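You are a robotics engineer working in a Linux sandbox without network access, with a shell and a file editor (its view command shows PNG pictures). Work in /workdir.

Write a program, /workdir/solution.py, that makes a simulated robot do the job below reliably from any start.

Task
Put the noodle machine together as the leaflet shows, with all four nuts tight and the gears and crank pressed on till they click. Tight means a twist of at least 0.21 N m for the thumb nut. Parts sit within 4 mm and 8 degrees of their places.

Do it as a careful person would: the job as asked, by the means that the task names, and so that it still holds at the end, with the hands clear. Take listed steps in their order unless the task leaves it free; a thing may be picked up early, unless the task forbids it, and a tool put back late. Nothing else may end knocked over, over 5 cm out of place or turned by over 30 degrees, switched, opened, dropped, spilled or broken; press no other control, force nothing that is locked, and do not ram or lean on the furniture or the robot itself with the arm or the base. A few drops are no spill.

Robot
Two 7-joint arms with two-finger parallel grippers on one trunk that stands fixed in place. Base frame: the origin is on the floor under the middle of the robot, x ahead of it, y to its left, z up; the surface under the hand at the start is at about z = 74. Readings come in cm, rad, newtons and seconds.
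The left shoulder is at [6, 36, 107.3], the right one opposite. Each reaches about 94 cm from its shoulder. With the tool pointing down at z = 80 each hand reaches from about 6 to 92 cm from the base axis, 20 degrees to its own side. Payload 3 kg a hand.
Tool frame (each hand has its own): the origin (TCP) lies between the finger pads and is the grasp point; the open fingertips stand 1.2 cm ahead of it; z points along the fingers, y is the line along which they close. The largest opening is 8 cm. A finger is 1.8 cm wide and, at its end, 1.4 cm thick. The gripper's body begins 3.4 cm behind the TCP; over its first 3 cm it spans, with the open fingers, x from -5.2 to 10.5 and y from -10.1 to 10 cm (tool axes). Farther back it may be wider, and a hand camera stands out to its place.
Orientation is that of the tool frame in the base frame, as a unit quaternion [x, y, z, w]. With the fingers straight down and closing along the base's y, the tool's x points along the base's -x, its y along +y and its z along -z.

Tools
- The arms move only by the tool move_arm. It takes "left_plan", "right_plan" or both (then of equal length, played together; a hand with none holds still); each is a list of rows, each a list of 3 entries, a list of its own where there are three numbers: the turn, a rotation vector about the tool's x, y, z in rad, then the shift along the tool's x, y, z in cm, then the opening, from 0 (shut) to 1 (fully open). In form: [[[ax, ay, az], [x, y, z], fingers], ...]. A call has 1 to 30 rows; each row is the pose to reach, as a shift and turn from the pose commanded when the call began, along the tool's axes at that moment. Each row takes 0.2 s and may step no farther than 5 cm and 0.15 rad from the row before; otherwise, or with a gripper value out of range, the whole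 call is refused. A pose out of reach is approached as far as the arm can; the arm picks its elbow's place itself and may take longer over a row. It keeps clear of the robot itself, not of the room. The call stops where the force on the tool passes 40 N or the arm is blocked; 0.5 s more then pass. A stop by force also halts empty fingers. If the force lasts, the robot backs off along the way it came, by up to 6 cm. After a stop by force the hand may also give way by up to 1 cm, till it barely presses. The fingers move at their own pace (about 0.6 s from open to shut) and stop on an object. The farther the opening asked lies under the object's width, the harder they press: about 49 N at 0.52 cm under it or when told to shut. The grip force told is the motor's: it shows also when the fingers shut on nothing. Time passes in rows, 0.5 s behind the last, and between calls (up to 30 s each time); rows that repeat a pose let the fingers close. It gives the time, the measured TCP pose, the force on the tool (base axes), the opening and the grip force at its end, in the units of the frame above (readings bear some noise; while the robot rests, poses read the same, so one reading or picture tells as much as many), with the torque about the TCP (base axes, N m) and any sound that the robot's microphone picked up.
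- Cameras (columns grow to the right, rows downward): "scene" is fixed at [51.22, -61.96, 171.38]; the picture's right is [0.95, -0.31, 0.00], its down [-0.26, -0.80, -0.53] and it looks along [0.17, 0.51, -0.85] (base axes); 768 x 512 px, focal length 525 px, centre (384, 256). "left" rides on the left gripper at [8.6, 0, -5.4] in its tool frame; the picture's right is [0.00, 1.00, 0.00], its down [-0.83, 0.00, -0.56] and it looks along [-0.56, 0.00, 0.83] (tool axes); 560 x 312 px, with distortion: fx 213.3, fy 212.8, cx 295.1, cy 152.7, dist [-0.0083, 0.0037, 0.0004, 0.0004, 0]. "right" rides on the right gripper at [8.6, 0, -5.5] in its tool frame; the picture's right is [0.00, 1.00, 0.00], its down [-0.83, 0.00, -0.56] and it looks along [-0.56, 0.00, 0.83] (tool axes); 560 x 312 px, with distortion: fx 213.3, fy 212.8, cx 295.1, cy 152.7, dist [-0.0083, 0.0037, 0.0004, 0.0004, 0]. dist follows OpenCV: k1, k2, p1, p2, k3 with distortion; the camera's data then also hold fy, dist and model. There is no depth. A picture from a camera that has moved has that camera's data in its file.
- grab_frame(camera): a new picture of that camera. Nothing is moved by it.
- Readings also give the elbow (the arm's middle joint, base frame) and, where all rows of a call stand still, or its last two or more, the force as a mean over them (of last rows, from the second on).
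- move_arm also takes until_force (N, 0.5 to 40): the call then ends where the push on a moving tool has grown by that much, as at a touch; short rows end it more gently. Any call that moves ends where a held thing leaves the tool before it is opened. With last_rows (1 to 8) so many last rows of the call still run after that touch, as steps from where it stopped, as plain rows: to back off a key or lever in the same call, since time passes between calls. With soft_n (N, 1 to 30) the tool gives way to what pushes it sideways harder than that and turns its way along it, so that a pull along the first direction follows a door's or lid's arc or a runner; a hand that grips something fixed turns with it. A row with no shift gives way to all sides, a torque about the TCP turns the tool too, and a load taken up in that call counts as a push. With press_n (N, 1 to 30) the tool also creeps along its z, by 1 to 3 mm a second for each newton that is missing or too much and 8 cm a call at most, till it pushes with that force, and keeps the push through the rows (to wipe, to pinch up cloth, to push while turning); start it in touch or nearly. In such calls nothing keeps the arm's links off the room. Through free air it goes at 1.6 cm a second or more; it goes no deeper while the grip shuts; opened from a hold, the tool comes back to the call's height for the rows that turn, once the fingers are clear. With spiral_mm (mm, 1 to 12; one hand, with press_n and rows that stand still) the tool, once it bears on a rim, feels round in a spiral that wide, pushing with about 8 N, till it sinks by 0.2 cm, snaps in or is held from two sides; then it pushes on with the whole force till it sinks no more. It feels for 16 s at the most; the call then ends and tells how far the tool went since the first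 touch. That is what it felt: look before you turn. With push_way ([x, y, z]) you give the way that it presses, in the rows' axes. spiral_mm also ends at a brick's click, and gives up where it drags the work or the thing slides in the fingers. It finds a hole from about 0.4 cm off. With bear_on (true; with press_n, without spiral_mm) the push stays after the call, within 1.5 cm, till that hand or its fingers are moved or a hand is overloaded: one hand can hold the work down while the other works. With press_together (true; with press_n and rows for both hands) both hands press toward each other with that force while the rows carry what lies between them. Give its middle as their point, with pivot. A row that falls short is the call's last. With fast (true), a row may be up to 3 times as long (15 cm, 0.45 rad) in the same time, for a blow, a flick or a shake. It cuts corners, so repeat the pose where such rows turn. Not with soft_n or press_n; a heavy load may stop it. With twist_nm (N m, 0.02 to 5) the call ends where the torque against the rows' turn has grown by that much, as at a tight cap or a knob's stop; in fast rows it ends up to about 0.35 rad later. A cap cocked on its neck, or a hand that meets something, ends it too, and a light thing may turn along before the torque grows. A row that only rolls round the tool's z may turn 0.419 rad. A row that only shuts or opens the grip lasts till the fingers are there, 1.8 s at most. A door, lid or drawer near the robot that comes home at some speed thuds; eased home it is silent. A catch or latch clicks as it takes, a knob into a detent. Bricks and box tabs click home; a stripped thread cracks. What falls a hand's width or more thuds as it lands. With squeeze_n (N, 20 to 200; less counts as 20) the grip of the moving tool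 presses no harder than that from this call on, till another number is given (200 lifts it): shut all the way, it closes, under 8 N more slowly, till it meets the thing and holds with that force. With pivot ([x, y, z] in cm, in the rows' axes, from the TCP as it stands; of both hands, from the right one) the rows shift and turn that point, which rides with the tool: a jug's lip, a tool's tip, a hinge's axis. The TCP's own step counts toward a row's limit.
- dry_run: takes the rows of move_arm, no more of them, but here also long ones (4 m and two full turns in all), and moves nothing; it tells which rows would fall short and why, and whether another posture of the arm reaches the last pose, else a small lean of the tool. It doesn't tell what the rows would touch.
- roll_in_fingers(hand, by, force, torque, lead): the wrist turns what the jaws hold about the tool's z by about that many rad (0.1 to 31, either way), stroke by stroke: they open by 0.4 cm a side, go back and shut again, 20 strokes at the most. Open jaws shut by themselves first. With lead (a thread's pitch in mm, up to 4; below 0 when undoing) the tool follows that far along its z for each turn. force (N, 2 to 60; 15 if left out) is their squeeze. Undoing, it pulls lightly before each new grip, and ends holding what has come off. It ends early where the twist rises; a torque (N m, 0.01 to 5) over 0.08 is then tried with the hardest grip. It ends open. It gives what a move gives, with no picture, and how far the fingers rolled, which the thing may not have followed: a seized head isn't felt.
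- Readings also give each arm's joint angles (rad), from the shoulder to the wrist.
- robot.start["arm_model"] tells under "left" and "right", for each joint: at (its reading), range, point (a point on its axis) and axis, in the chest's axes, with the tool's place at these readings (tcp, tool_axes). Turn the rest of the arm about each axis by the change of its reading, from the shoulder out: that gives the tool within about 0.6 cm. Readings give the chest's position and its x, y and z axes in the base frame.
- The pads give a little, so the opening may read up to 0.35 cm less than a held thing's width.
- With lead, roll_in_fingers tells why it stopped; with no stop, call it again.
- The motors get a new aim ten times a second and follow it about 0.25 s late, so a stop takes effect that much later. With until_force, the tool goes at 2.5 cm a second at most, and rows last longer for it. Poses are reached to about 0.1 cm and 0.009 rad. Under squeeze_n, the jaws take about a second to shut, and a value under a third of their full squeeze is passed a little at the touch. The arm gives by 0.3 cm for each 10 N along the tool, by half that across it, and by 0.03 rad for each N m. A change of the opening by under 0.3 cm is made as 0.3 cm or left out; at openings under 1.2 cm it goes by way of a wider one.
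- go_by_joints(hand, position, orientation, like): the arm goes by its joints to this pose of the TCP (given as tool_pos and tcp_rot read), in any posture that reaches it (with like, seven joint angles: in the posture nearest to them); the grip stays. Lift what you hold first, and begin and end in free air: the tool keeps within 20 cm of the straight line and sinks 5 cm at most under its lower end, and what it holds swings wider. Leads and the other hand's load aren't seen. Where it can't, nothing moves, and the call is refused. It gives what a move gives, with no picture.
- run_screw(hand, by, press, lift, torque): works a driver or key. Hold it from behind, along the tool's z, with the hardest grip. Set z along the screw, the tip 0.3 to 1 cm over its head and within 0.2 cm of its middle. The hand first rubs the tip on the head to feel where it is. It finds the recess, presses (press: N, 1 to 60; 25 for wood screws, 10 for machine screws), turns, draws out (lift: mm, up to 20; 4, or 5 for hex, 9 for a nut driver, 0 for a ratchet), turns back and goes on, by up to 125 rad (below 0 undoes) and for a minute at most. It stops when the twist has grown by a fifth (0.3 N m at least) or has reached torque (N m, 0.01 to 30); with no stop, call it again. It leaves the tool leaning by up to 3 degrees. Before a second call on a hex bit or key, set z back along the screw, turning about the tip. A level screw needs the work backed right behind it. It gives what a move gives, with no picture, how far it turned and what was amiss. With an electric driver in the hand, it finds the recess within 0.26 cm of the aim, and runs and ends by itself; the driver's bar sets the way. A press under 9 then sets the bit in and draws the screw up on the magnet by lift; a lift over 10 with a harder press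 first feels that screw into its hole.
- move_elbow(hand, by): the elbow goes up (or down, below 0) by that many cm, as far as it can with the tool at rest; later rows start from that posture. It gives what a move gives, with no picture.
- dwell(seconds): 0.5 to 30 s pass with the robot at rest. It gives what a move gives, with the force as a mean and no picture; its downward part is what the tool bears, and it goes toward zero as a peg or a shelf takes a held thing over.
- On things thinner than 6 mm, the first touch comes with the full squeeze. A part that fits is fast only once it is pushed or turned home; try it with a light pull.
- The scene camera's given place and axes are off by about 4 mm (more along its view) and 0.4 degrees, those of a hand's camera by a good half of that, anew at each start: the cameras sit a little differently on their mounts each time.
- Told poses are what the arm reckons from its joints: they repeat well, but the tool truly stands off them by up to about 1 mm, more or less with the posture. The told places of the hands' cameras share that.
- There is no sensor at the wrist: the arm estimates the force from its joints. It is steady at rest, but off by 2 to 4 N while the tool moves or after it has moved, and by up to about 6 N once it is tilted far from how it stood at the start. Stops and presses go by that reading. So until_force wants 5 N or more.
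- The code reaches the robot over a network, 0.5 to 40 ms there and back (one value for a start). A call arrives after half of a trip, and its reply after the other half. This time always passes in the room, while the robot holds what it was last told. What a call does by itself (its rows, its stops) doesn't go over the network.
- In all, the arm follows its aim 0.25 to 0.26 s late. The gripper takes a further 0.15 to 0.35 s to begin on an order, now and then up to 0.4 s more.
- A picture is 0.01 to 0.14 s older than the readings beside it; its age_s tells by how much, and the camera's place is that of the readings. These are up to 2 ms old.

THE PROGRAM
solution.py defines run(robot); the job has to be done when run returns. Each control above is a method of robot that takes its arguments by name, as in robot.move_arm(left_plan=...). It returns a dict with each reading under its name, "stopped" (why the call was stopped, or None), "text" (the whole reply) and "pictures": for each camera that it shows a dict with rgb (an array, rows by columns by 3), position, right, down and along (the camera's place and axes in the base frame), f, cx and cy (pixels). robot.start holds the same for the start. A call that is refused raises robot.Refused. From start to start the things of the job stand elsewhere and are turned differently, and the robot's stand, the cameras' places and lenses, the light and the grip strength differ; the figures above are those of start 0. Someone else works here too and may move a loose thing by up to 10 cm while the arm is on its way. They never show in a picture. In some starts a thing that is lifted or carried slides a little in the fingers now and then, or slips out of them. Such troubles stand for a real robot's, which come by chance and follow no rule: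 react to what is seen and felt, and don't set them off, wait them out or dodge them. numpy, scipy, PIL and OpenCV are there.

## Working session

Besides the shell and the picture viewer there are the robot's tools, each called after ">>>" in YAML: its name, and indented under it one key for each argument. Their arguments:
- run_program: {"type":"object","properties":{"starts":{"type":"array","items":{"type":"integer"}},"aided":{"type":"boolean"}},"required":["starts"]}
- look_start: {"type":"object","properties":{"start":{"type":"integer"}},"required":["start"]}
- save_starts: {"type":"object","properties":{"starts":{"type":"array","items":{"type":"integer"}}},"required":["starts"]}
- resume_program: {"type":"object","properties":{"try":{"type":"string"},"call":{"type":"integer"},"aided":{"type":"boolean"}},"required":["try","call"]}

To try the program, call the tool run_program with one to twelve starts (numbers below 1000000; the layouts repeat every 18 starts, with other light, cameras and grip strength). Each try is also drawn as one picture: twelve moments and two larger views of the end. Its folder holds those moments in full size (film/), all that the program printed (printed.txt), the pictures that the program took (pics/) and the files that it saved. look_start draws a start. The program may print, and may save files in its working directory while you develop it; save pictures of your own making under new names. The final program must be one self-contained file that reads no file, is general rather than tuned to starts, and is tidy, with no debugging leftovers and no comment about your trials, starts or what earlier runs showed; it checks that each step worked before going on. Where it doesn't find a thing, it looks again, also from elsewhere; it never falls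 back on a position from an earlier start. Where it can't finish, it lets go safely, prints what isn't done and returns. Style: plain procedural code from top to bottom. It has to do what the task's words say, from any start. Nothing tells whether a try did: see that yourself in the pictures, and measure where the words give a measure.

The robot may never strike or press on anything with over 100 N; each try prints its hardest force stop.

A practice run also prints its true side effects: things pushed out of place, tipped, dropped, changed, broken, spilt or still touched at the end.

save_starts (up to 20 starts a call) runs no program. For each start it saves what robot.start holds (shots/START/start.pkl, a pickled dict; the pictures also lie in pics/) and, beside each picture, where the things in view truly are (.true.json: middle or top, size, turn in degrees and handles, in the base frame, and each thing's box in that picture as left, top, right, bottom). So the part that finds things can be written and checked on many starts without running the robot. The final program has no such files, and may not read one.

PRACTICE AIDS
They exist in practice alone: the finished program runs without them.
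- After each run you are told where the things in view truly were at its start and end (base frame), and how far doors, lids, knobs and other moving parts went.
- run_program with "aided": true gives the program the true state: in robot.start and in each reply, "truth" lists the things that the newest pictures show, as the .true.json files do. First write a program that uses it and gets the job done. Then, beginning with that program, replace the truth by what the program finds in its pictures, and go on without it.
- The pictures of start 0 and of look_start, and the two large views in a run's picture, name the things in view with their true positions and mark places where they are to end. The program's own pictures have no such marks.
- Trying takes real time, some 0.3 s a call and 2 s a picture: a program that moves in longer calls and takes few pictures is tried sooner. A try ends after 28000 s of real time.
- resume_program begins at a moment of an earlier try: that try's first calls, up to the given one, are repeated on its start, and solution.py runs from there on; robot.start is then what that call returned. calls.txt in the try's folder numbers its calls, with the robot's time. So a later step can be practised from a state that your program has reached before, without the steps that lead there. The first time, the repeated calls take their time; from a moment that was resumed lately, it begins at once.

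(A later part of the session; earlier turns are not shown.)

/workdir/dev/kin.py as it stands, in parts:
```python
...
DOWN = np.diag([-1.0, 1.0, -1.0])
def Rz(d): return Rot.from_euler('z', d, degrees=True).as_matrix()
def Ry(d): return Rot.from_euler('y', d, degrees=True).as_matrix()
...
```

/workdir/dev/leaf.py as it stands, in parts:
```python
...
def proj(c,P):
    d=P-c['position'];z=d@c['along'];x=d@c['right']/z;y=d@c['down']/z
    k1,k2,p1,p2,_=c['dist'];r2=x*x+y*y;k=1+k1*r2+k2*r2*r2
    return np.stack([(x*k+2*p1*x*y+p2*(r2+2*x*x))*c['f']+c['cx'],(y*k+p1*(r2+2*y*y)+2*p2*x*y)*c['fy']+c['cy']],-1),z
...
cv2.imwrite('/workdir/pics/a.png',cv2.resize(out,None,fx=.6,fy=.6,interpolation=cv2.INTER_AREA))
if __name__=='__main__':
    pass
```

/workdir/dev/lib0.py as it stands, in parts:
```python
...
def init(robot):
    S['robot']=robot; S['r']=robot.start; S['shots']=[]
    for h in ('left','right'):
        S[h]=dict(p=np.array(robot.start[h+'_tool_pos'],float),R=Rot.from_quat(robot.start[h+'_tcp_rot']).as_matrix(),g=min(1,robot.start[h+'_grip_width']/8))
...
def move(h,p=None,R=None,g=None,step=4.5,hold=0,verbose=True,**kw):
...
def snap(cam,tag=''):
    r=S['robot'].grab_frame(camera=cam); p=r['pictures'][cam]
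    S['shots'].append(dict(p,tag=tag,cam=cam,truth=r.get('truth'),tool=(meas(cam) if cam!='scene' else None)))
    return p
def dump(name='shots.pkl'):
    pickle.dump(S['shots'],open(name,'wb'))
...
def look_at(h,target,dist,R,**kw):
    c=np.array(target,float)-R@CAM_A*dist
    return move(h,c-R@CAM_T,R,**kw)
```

View /workdir/pics/a.png

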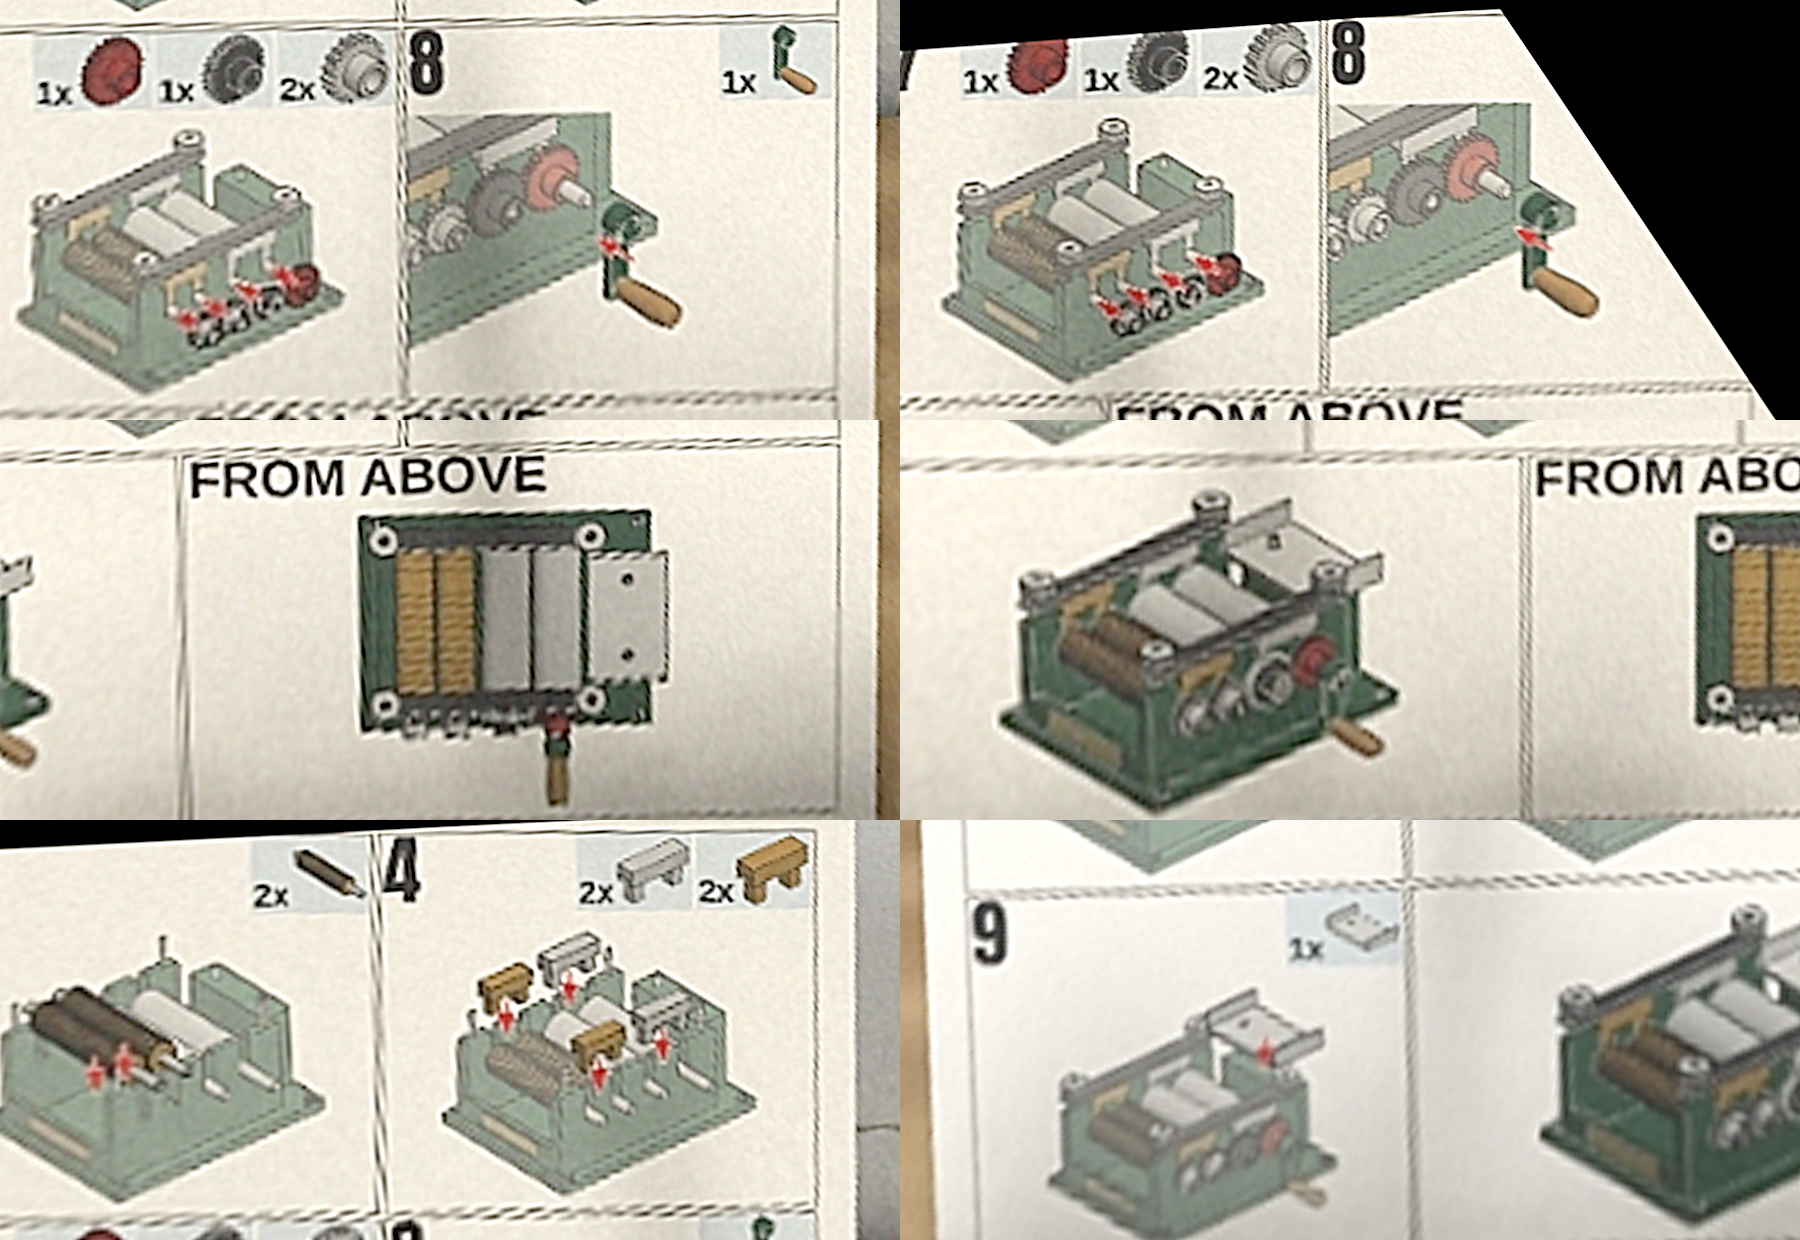

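```bash
cd /workdir
cat > dev/e3.py <<'E'
def run(robot):
    init(robot)
    def v(h,T,d,R,tag):
        look_at(h,T,d,R,hold=2); snap(h,tag)
    move('left',[55,40,108],DOWN)
    h='right'
    v(h,[70,0,80],24,DOWN,'frame')
    v(h,[66,0,80],18,Ry(20)@DOWN,'frame')
    v(h,[76,0,80],17,Rz(20)@DOWN,'frame')
    v(h,[72,-4,80],17,Rz(90)@DOWN,'frame')
    v(h,[72,-6,80],16,Rz(90)@Ry(-30)@DOWN,'frame')
    v(h,[72,0,80],20,Rz(90)@Ry(25)@DOWN,'frame')
    v(h,[78,-2,82],16,Rz(70)@DOWN,'frame')
    move(h,[65,-20,100],DOWN)
    v(h,[60,-25,75],16,DOWN,'keep')
    v(h,[59,-28,75],16,Rz(70)@Ry(-15)@DOWN,'keep')
    v(h,[72,-22,75],14,DOWN,'gear')
    v(h,[72,-22,75],15,Ry(25)@DOWN,'gear')
    v(h,[77,-40,75],15,Ry(20)@DOWN,'gear')
    v(h,[80,-44,75],14,DOWN,'gear')
    move(h,[65,-42,95],DOWN)
    v(h,[60,-43,76],17,Ry(20)@DOWN,'crank')
    v(h,[60,-43,76],17,Ry(-15)@DOWN,'crank')
    v(h,[89,-28,75],18,DOWN,'chute')
    v(h,[89,-28,75],16,Ry(-25)@DOWN,'chute')
    move(h,[55,-40,105],DOWN)
    h='left'
    v(h,[68,28,76],22,Ry(15)@DOWN,'roll')
    v(h,[70,19,76],15,Rz(70)@DOWN,'roll')
    v(h,[75,19,76],14,DOWN,'roll')
    v(h,[89,22,75],17,DOWN,'strap')
    v(h,[89,22,75],17,Rz(-40)@Ry(-15)@DOWN,'strap')
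    move(h,[72,15,100],DOWN)
    v(h,[72,3,80],18,Rz(-90)@DOWN,'frame')
    v(h,[70,0,80],22,Rz(-30)@DOWN,'frame')
    dump()
E
cat dev/lib0.py dev/e3.py > solution.py
```

```text
(no output)
```

>>> run_program:
  starts: [0]
  aided: true

```text
start 0: the program ran to its end; ended at 62 s after 53 calls; force stops 0; side effects: none; picture: runs/005_start0/film.png
truly, at the start (base frame, cm): grooved roller middle [58.1, 27.9, 76.6], turned 4.0 degrees; grooved roller middle [64.9, 28.4, 76.6], turned 4.0 degrees; smooth roller middle [71.7, 28.8, 77.0], turned 4.0 degrees; long drive roller middle [78.5, 28.2, 77.0], turned 4.0 degrees; short keeper middle [60.7, -18.1, 75.9], turned -78.0 degrees; short keeper middle [59.4, -30.1, 75.9], turned -90.0 degrees; long keeper middle [57.0, -26.0, 75.9], turned -85.0 degrees; long keeper middle [57.2, -34.3, 75.9], turned -94.0 degrees; top strap middle [87.5, 22.1, 75.6], turned -92.0 degrees; top strap middle [92.1, 21.9, 75.6], turned -92.0 degrees; feed chute middle [89.8, -28.1, 75.2], turned -67.0 degrees; thumb nut middle [67.6, -17.4, 74.8], turned -80.0 degrees; thumb nut middle [72.5, -30.6, 74.8], turned -93.0 degrees; thumb nut middle [68.3, -25.8, 74.8], turned -107.0 degrees; thumb nut middle [72.0, -43.1, 74.8], turned -83.0 degrees; small gear middle [74.2, -24.8, 75.1], turned -98.0 degrees
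truly, at the end (base frame, cm): grooved roller middle [58.1, 27.9, 76.6], turned 4.0 degrees; grooved roller middle [64.9, 28.4, 76.6], turned 4.0 degrees; smooth roller middle [71.7, 28.8, 77.0], turned 4.0 degrees; long drive roller middle [78.5, 28.2, 77.0], turned 4.0 degrees; short keeper middle [60.7, -18.1, 75.9], turned -78.0 degrees; short keeper middle [59.4, -30.1, 75.9], turned -90.0 degrees; long keeper middle [57.0, -26.0, 75.9], turned -85.0 degrees; long keeper middle [57.2, -34.3, 75.9], turned -94.0 degrees; top strap middle [87.5, 22.1, 75.6], turned -92.0 degrees; top strap middle [92.1, 21.9, 75.6], turned -92.0 degrees; feed chute middle [89.8, -28.1, 75.2], turned -67.0 degrees; thumb nut middle [67.6, -17.4, 74.8], turned -80.0 degrees; thumb nut middle [72.5, -30.6, 74.8], turned -93.0 degrees; thumb nut middle [68.3, -25.8, 74.8], turned -107.0 degrees; thumb nut middle [72.0, -43.1, 74.8], turned -83.0 degrees; small gear middle [74.2, -24.8, 75.1], turned -98.0 degrees
, 1.6] M [-0.07, -0.18, -0.11] w 7.99 0.0 stopped None t 29.0
   TEXT: clock: 29.0 | -0.0001, 1.0]]
right cmd [ 80.73 -44.    81.13] meas [ 80.74 -43.92  81.25] rot err [ 0.11  0.11 -0.34] F [1.7, 1.2, 0.2] M [-0.13, 0.28, 0.01] w 7.99 0.1 stopped None t 30.9
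right cmd [ 65. -42.  95.] meas [ 64.95 -41.96  95.09] rot err [ 0.11  0.   -0.34] F [0.9, 1.7, -2.0] M [-0.21, 0.16, -0.09] w 7.99 0.1 stopped None t 32.6
right cmd [ 62.04 -43.    84.42] meas [ 62.01 -42.97  84.43] rot err [ 0.17 -0.08 -0.32] F [0.2, 0.9, -1.2] M [-0.19, 0.02, -0.01] w 7.99 0.1 stopped None t 34.1
right cmd [ 56.85 -43.    84.07] meas [ 56.81 -42.93  84.11] rot err [-0.11  0.05  0.01] F [-2.1, 2.6, -1.6] M [-0.23, -0.23, -0.11] w 7.99 0.0 stopped None t 36.1
right cmd [ 87.48 -28.    84.44] meas [ 86.49 -28.3   84.44] rot err [-0.   -0.34 -0.11] F [0.3, 1.2, 0.2] M [-0.28, 0.0, -0.11] w 7.99 0.0 stopped None t 39.0
   TEXT: clock: 39.0 | 
right cmd [ 85.35 -28.    81.89] meas [ 85.38 -28.09  81.98] rot err [-0.11  0.04  0.02] F [0.3, 1.4, 0.4] M [-0.29, 0.12, -0.13] w 7.99 0.0 stopped None t 40.9
right cmd [ 55. -40. 105.] meas [ 54.95 -40.05 104.87] rot err [-0.11 -0.34 -0.11] F [-0.9, 0.5, -1.3] M [-0.07, -0.06, -0.07] w 7.99 0.1 stopped None t 43.3
left cmd [67.66 28.   89.29] meas [67.62 28.   89.25] rot err [ 0.14 -0.07 -0.21] F [-0.6, 1.6, 0.6] M [-0.12, -0.03, 0.11] w 7.99 0.0 stopped None t 45.4
left cmd [70.06 19.16 82.96] meas [70.04 19.16 83.02] rot err [ 0.07 -0.09  0.11] F [0.0, 0.5, 1.0] M [-0.18, -0.04, 0.08] w 7.99 0.1 stopped None t 48.1
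left cmd [75.73 19.   82.13] meas [75.72 19.02 82.2 ] rot err [ 0.11 -0.23 -0.11] F [-0.2, 0.6, 0.9] M [-0.16, 0.04, 0.06] w 7.99 0.2 stopped None t 50.9
left cmd [88.04 22.   83.61] meas [85.38 21.39 83.29] rot err [ 0.11 -0.11 -0.11] F [-1.2, 0.1, 0.1] M [-0.02, 0.01, -0.04] w 7.99 0.1 stopped None t 52.4
   TEXT: clock: 52.4 | 
left cmd [86.58 24.03 83.07] meas [86.56 24.02 83.13] rot err [-0.28  0.08  0.12] F [0.1, 0.4, 0.3] M [0.05, 0.09, 0.01] w 7.99 0.1 stopped None t 54.6
left cmd [ 72.  15. 100.] meas [ 72.    15.06 100.02] rot err [-0.   -0.23  0.  ] F [0.3, 0.5, -0.4] M [0.01, 0.13, -0.04] w 7.99 0.0 stopped None t 56.4
left cmd [72.    4.52 89.44] meas [72.03  4.57 89.45] rot err [-0.24  0.08  0.  ] F [-1.0, 0.8, 0.1] M [-0.15, -0.02, 0.03] w 7.99 0.1 stopped None t 59.7
left cmd [66.74  1.88 92.74] meas [66.7   1.94 92.82] rot err [-0.03 -0.11  0.13] F [0.3, 0.6, 0.2] M [0.02, 0.04, 0.12] w 7.99 0.0 stopped None t 62.2
```

```bash
cd /workdir; cat > dev/vw.py <<'E'
import pickle,numpy as np,cv2,sys
def load(run): 
    import glob
    return pickle.load(open(glob.glob(f'/workdir/runs/{run}*/shots.pkl')[0],'rb'))
def proj(c,P):
    d=np.asarray(P,float)-c['position'];z=d@c['along'];x=d@c['right']/z;y=d@c['down']/z
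    k1,k2,p1,p2,_=c.get('dist',[0]*5);r2=x*x+y*y;k=1+k1*r2+k2*r2*r2
    return np.stack([(x*k+2*p1*x*y+p2*(r2+2*x*x))*c['f']+c['cx'],(y*k+p1*(r2+2*y*y)+2*p2*x*y)*c.get('fy',c['f'])+c['cy']],-1)
def bgr(c,gam=0.7): return ((c['rgb'][...,::-1]/255.)**gam*255).astype(np.uint8)
def tile(ims,n,out='/workdir/pics/a.png'):
    h=max(i.shape[0] for i in ims);w=max(i.shape[1] for i in ims)
    ims=[cv2.copyMakeBorder(i,0,h-i.shape[0],0,w-i.shape[1],0) for i in ims]
    while len(ims)%n: ims.append(ims[0]*0)
    cv2.imwrite(out,np.vstack([np.hstack(ims[r:r+n]) for r in range(0,len(ims),n)]))
def lab(im,t): cv2.putText(im,str(t),(4,16),0,0.5,(0,255,255),1);return im
if __name__=='__main__':
    sh=load(sys.argv[1]);idx=eval(sys.argv[2]);s=float(sys.argv[3]);n=int(sys.argv[4])
    tile([lab(cv2.resize(bgr(sh[i]),None,fx=s,fy=s,interpolation=cv2.INTER_CUBIC),f"{i} {sh[i]['tag']}") for i in idx],n,sys.argv[5] if len(sys.argv)>5 else '/workdir/pics/a.png')
E
python3 dev/vw.py 005 "[0,1,2,3,4,5,6,22]" 1.5 2; python3 dev/vw.py 005 "range(7,15)" 1.5 2 pics/b.png
```

```text
(no output)
```

View /workdir/pics/a.png

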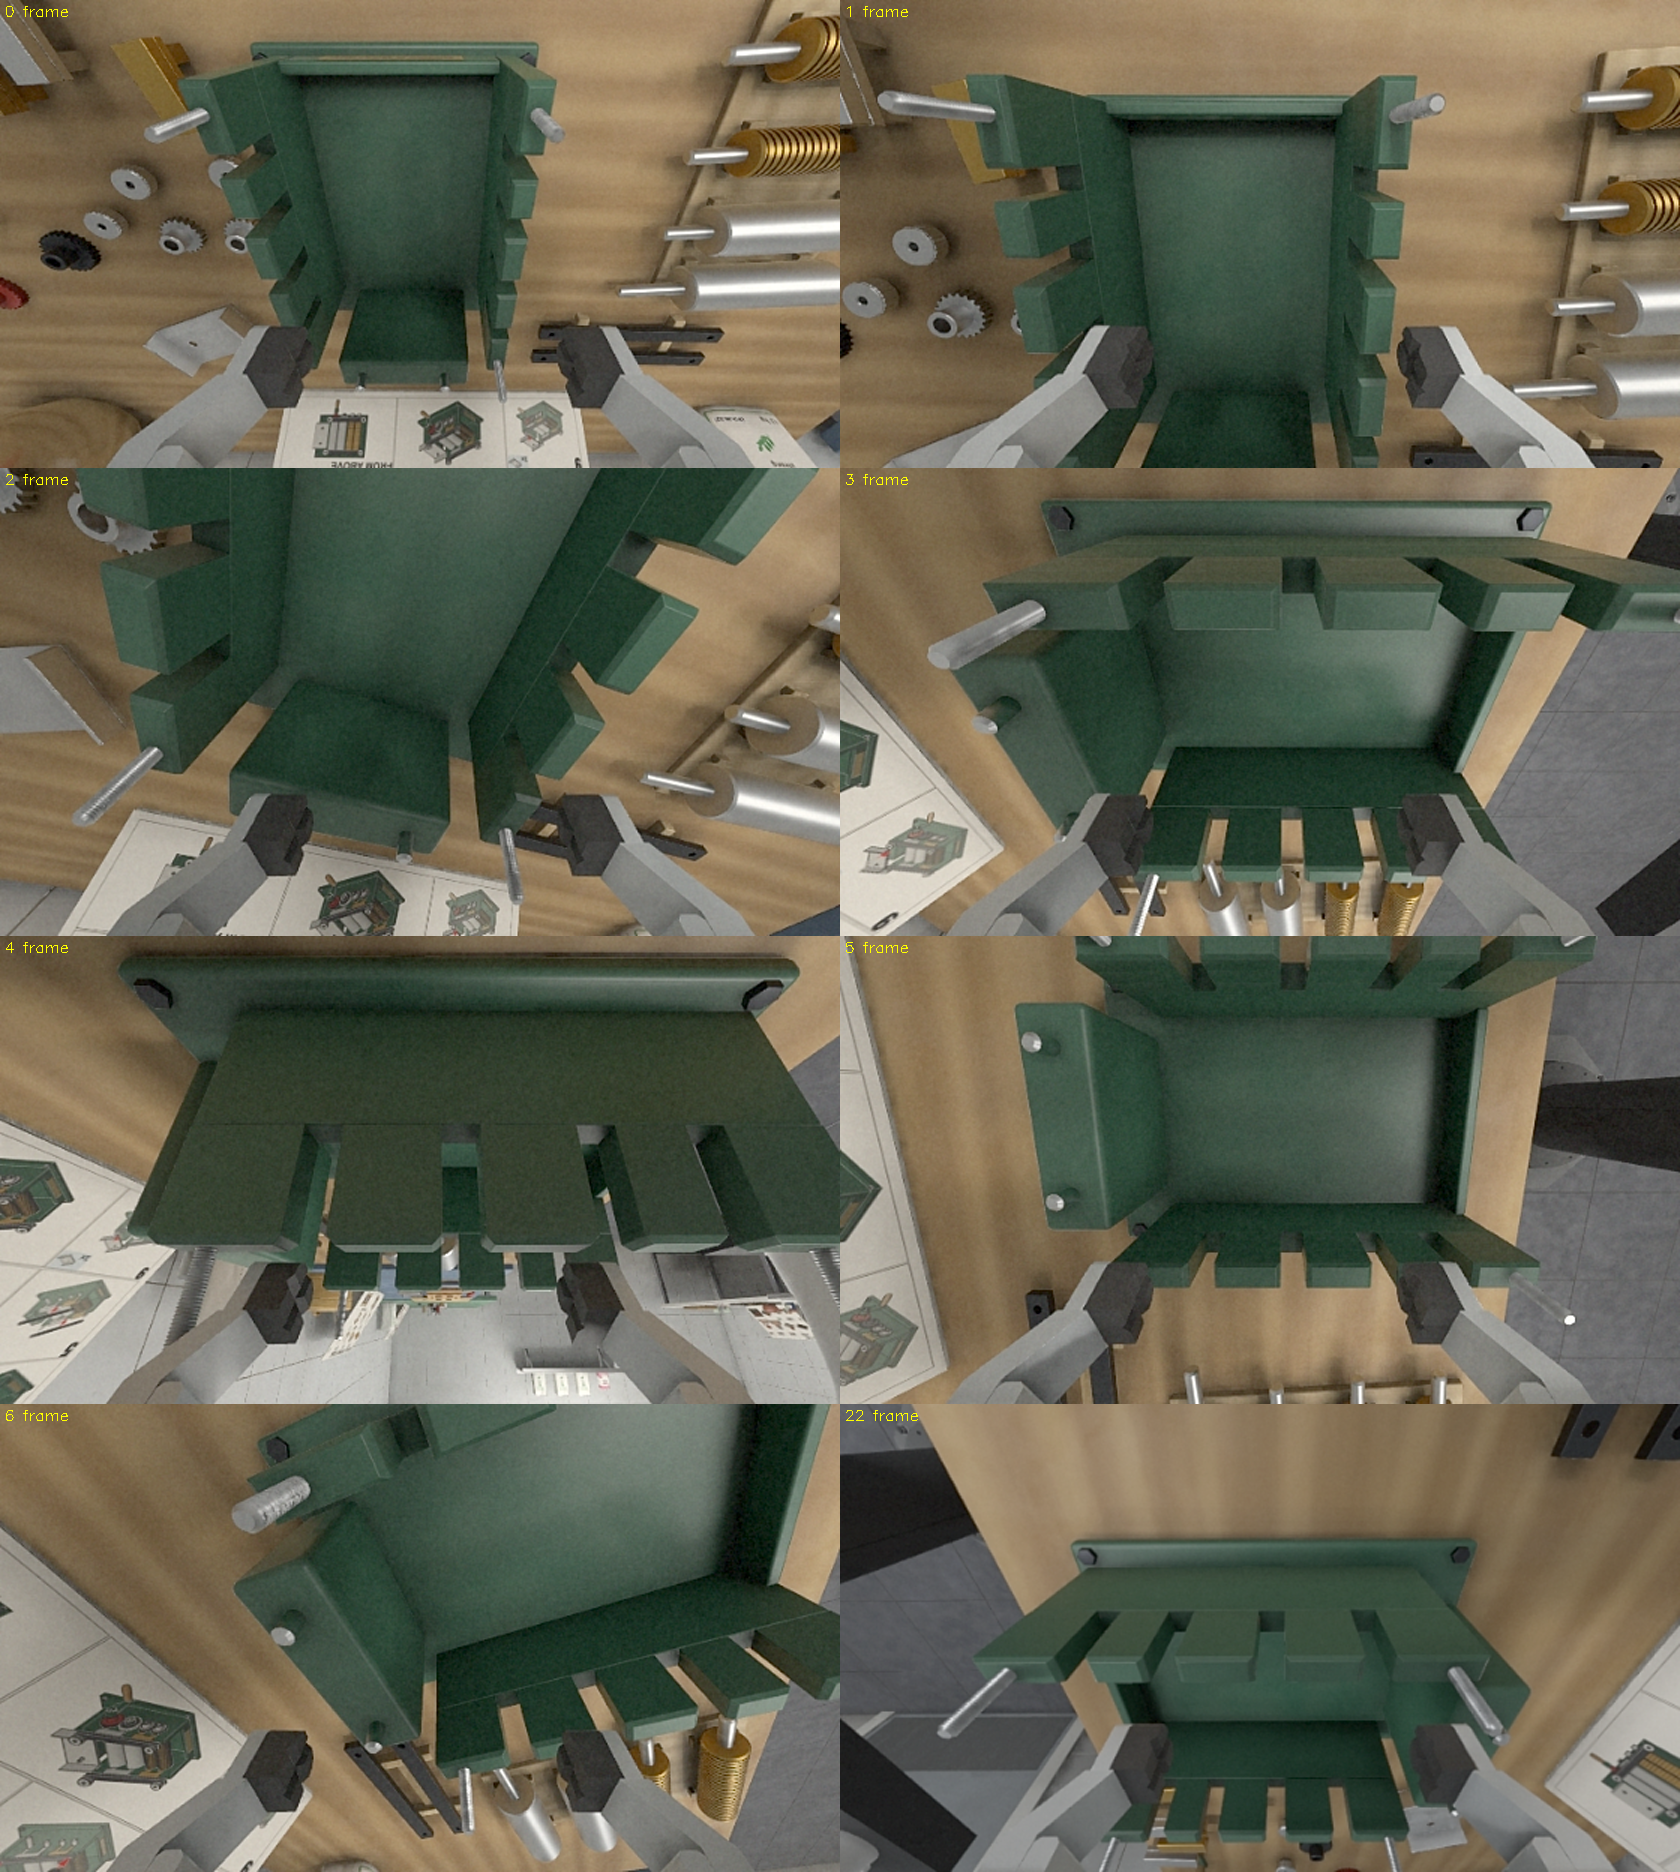

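View /workdir/pics/b.png

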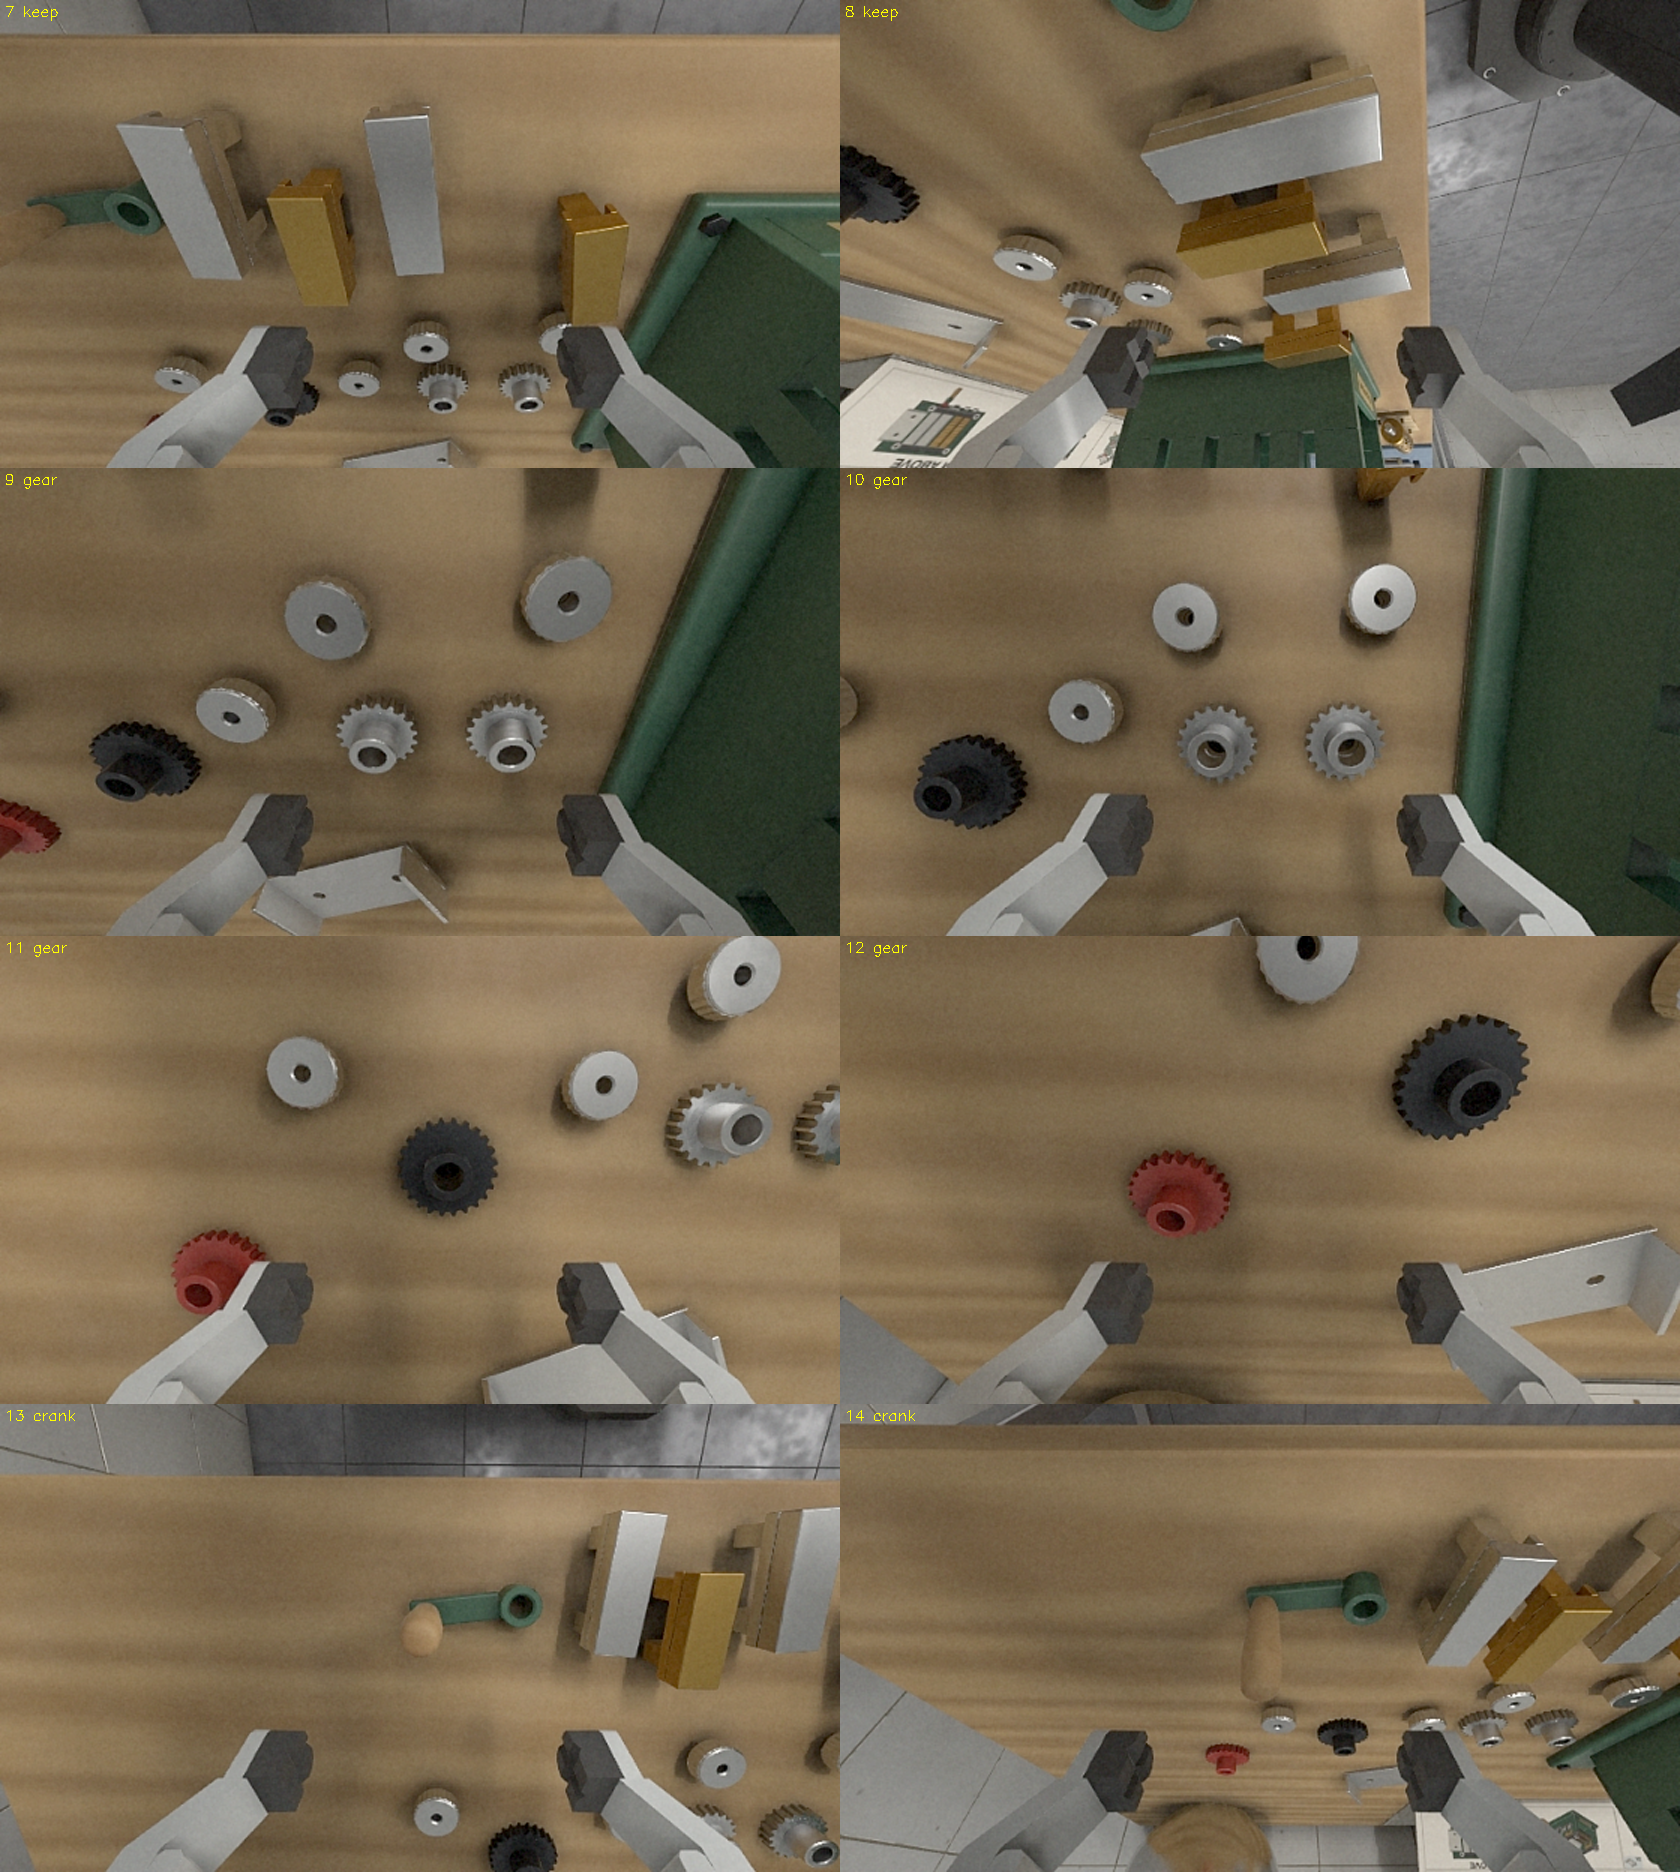

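```bash
cd /workdir; python3 dev/vw.py 005 "range(16,22)" 1.5 2 pics/b.png
```

```text
(no output)
```

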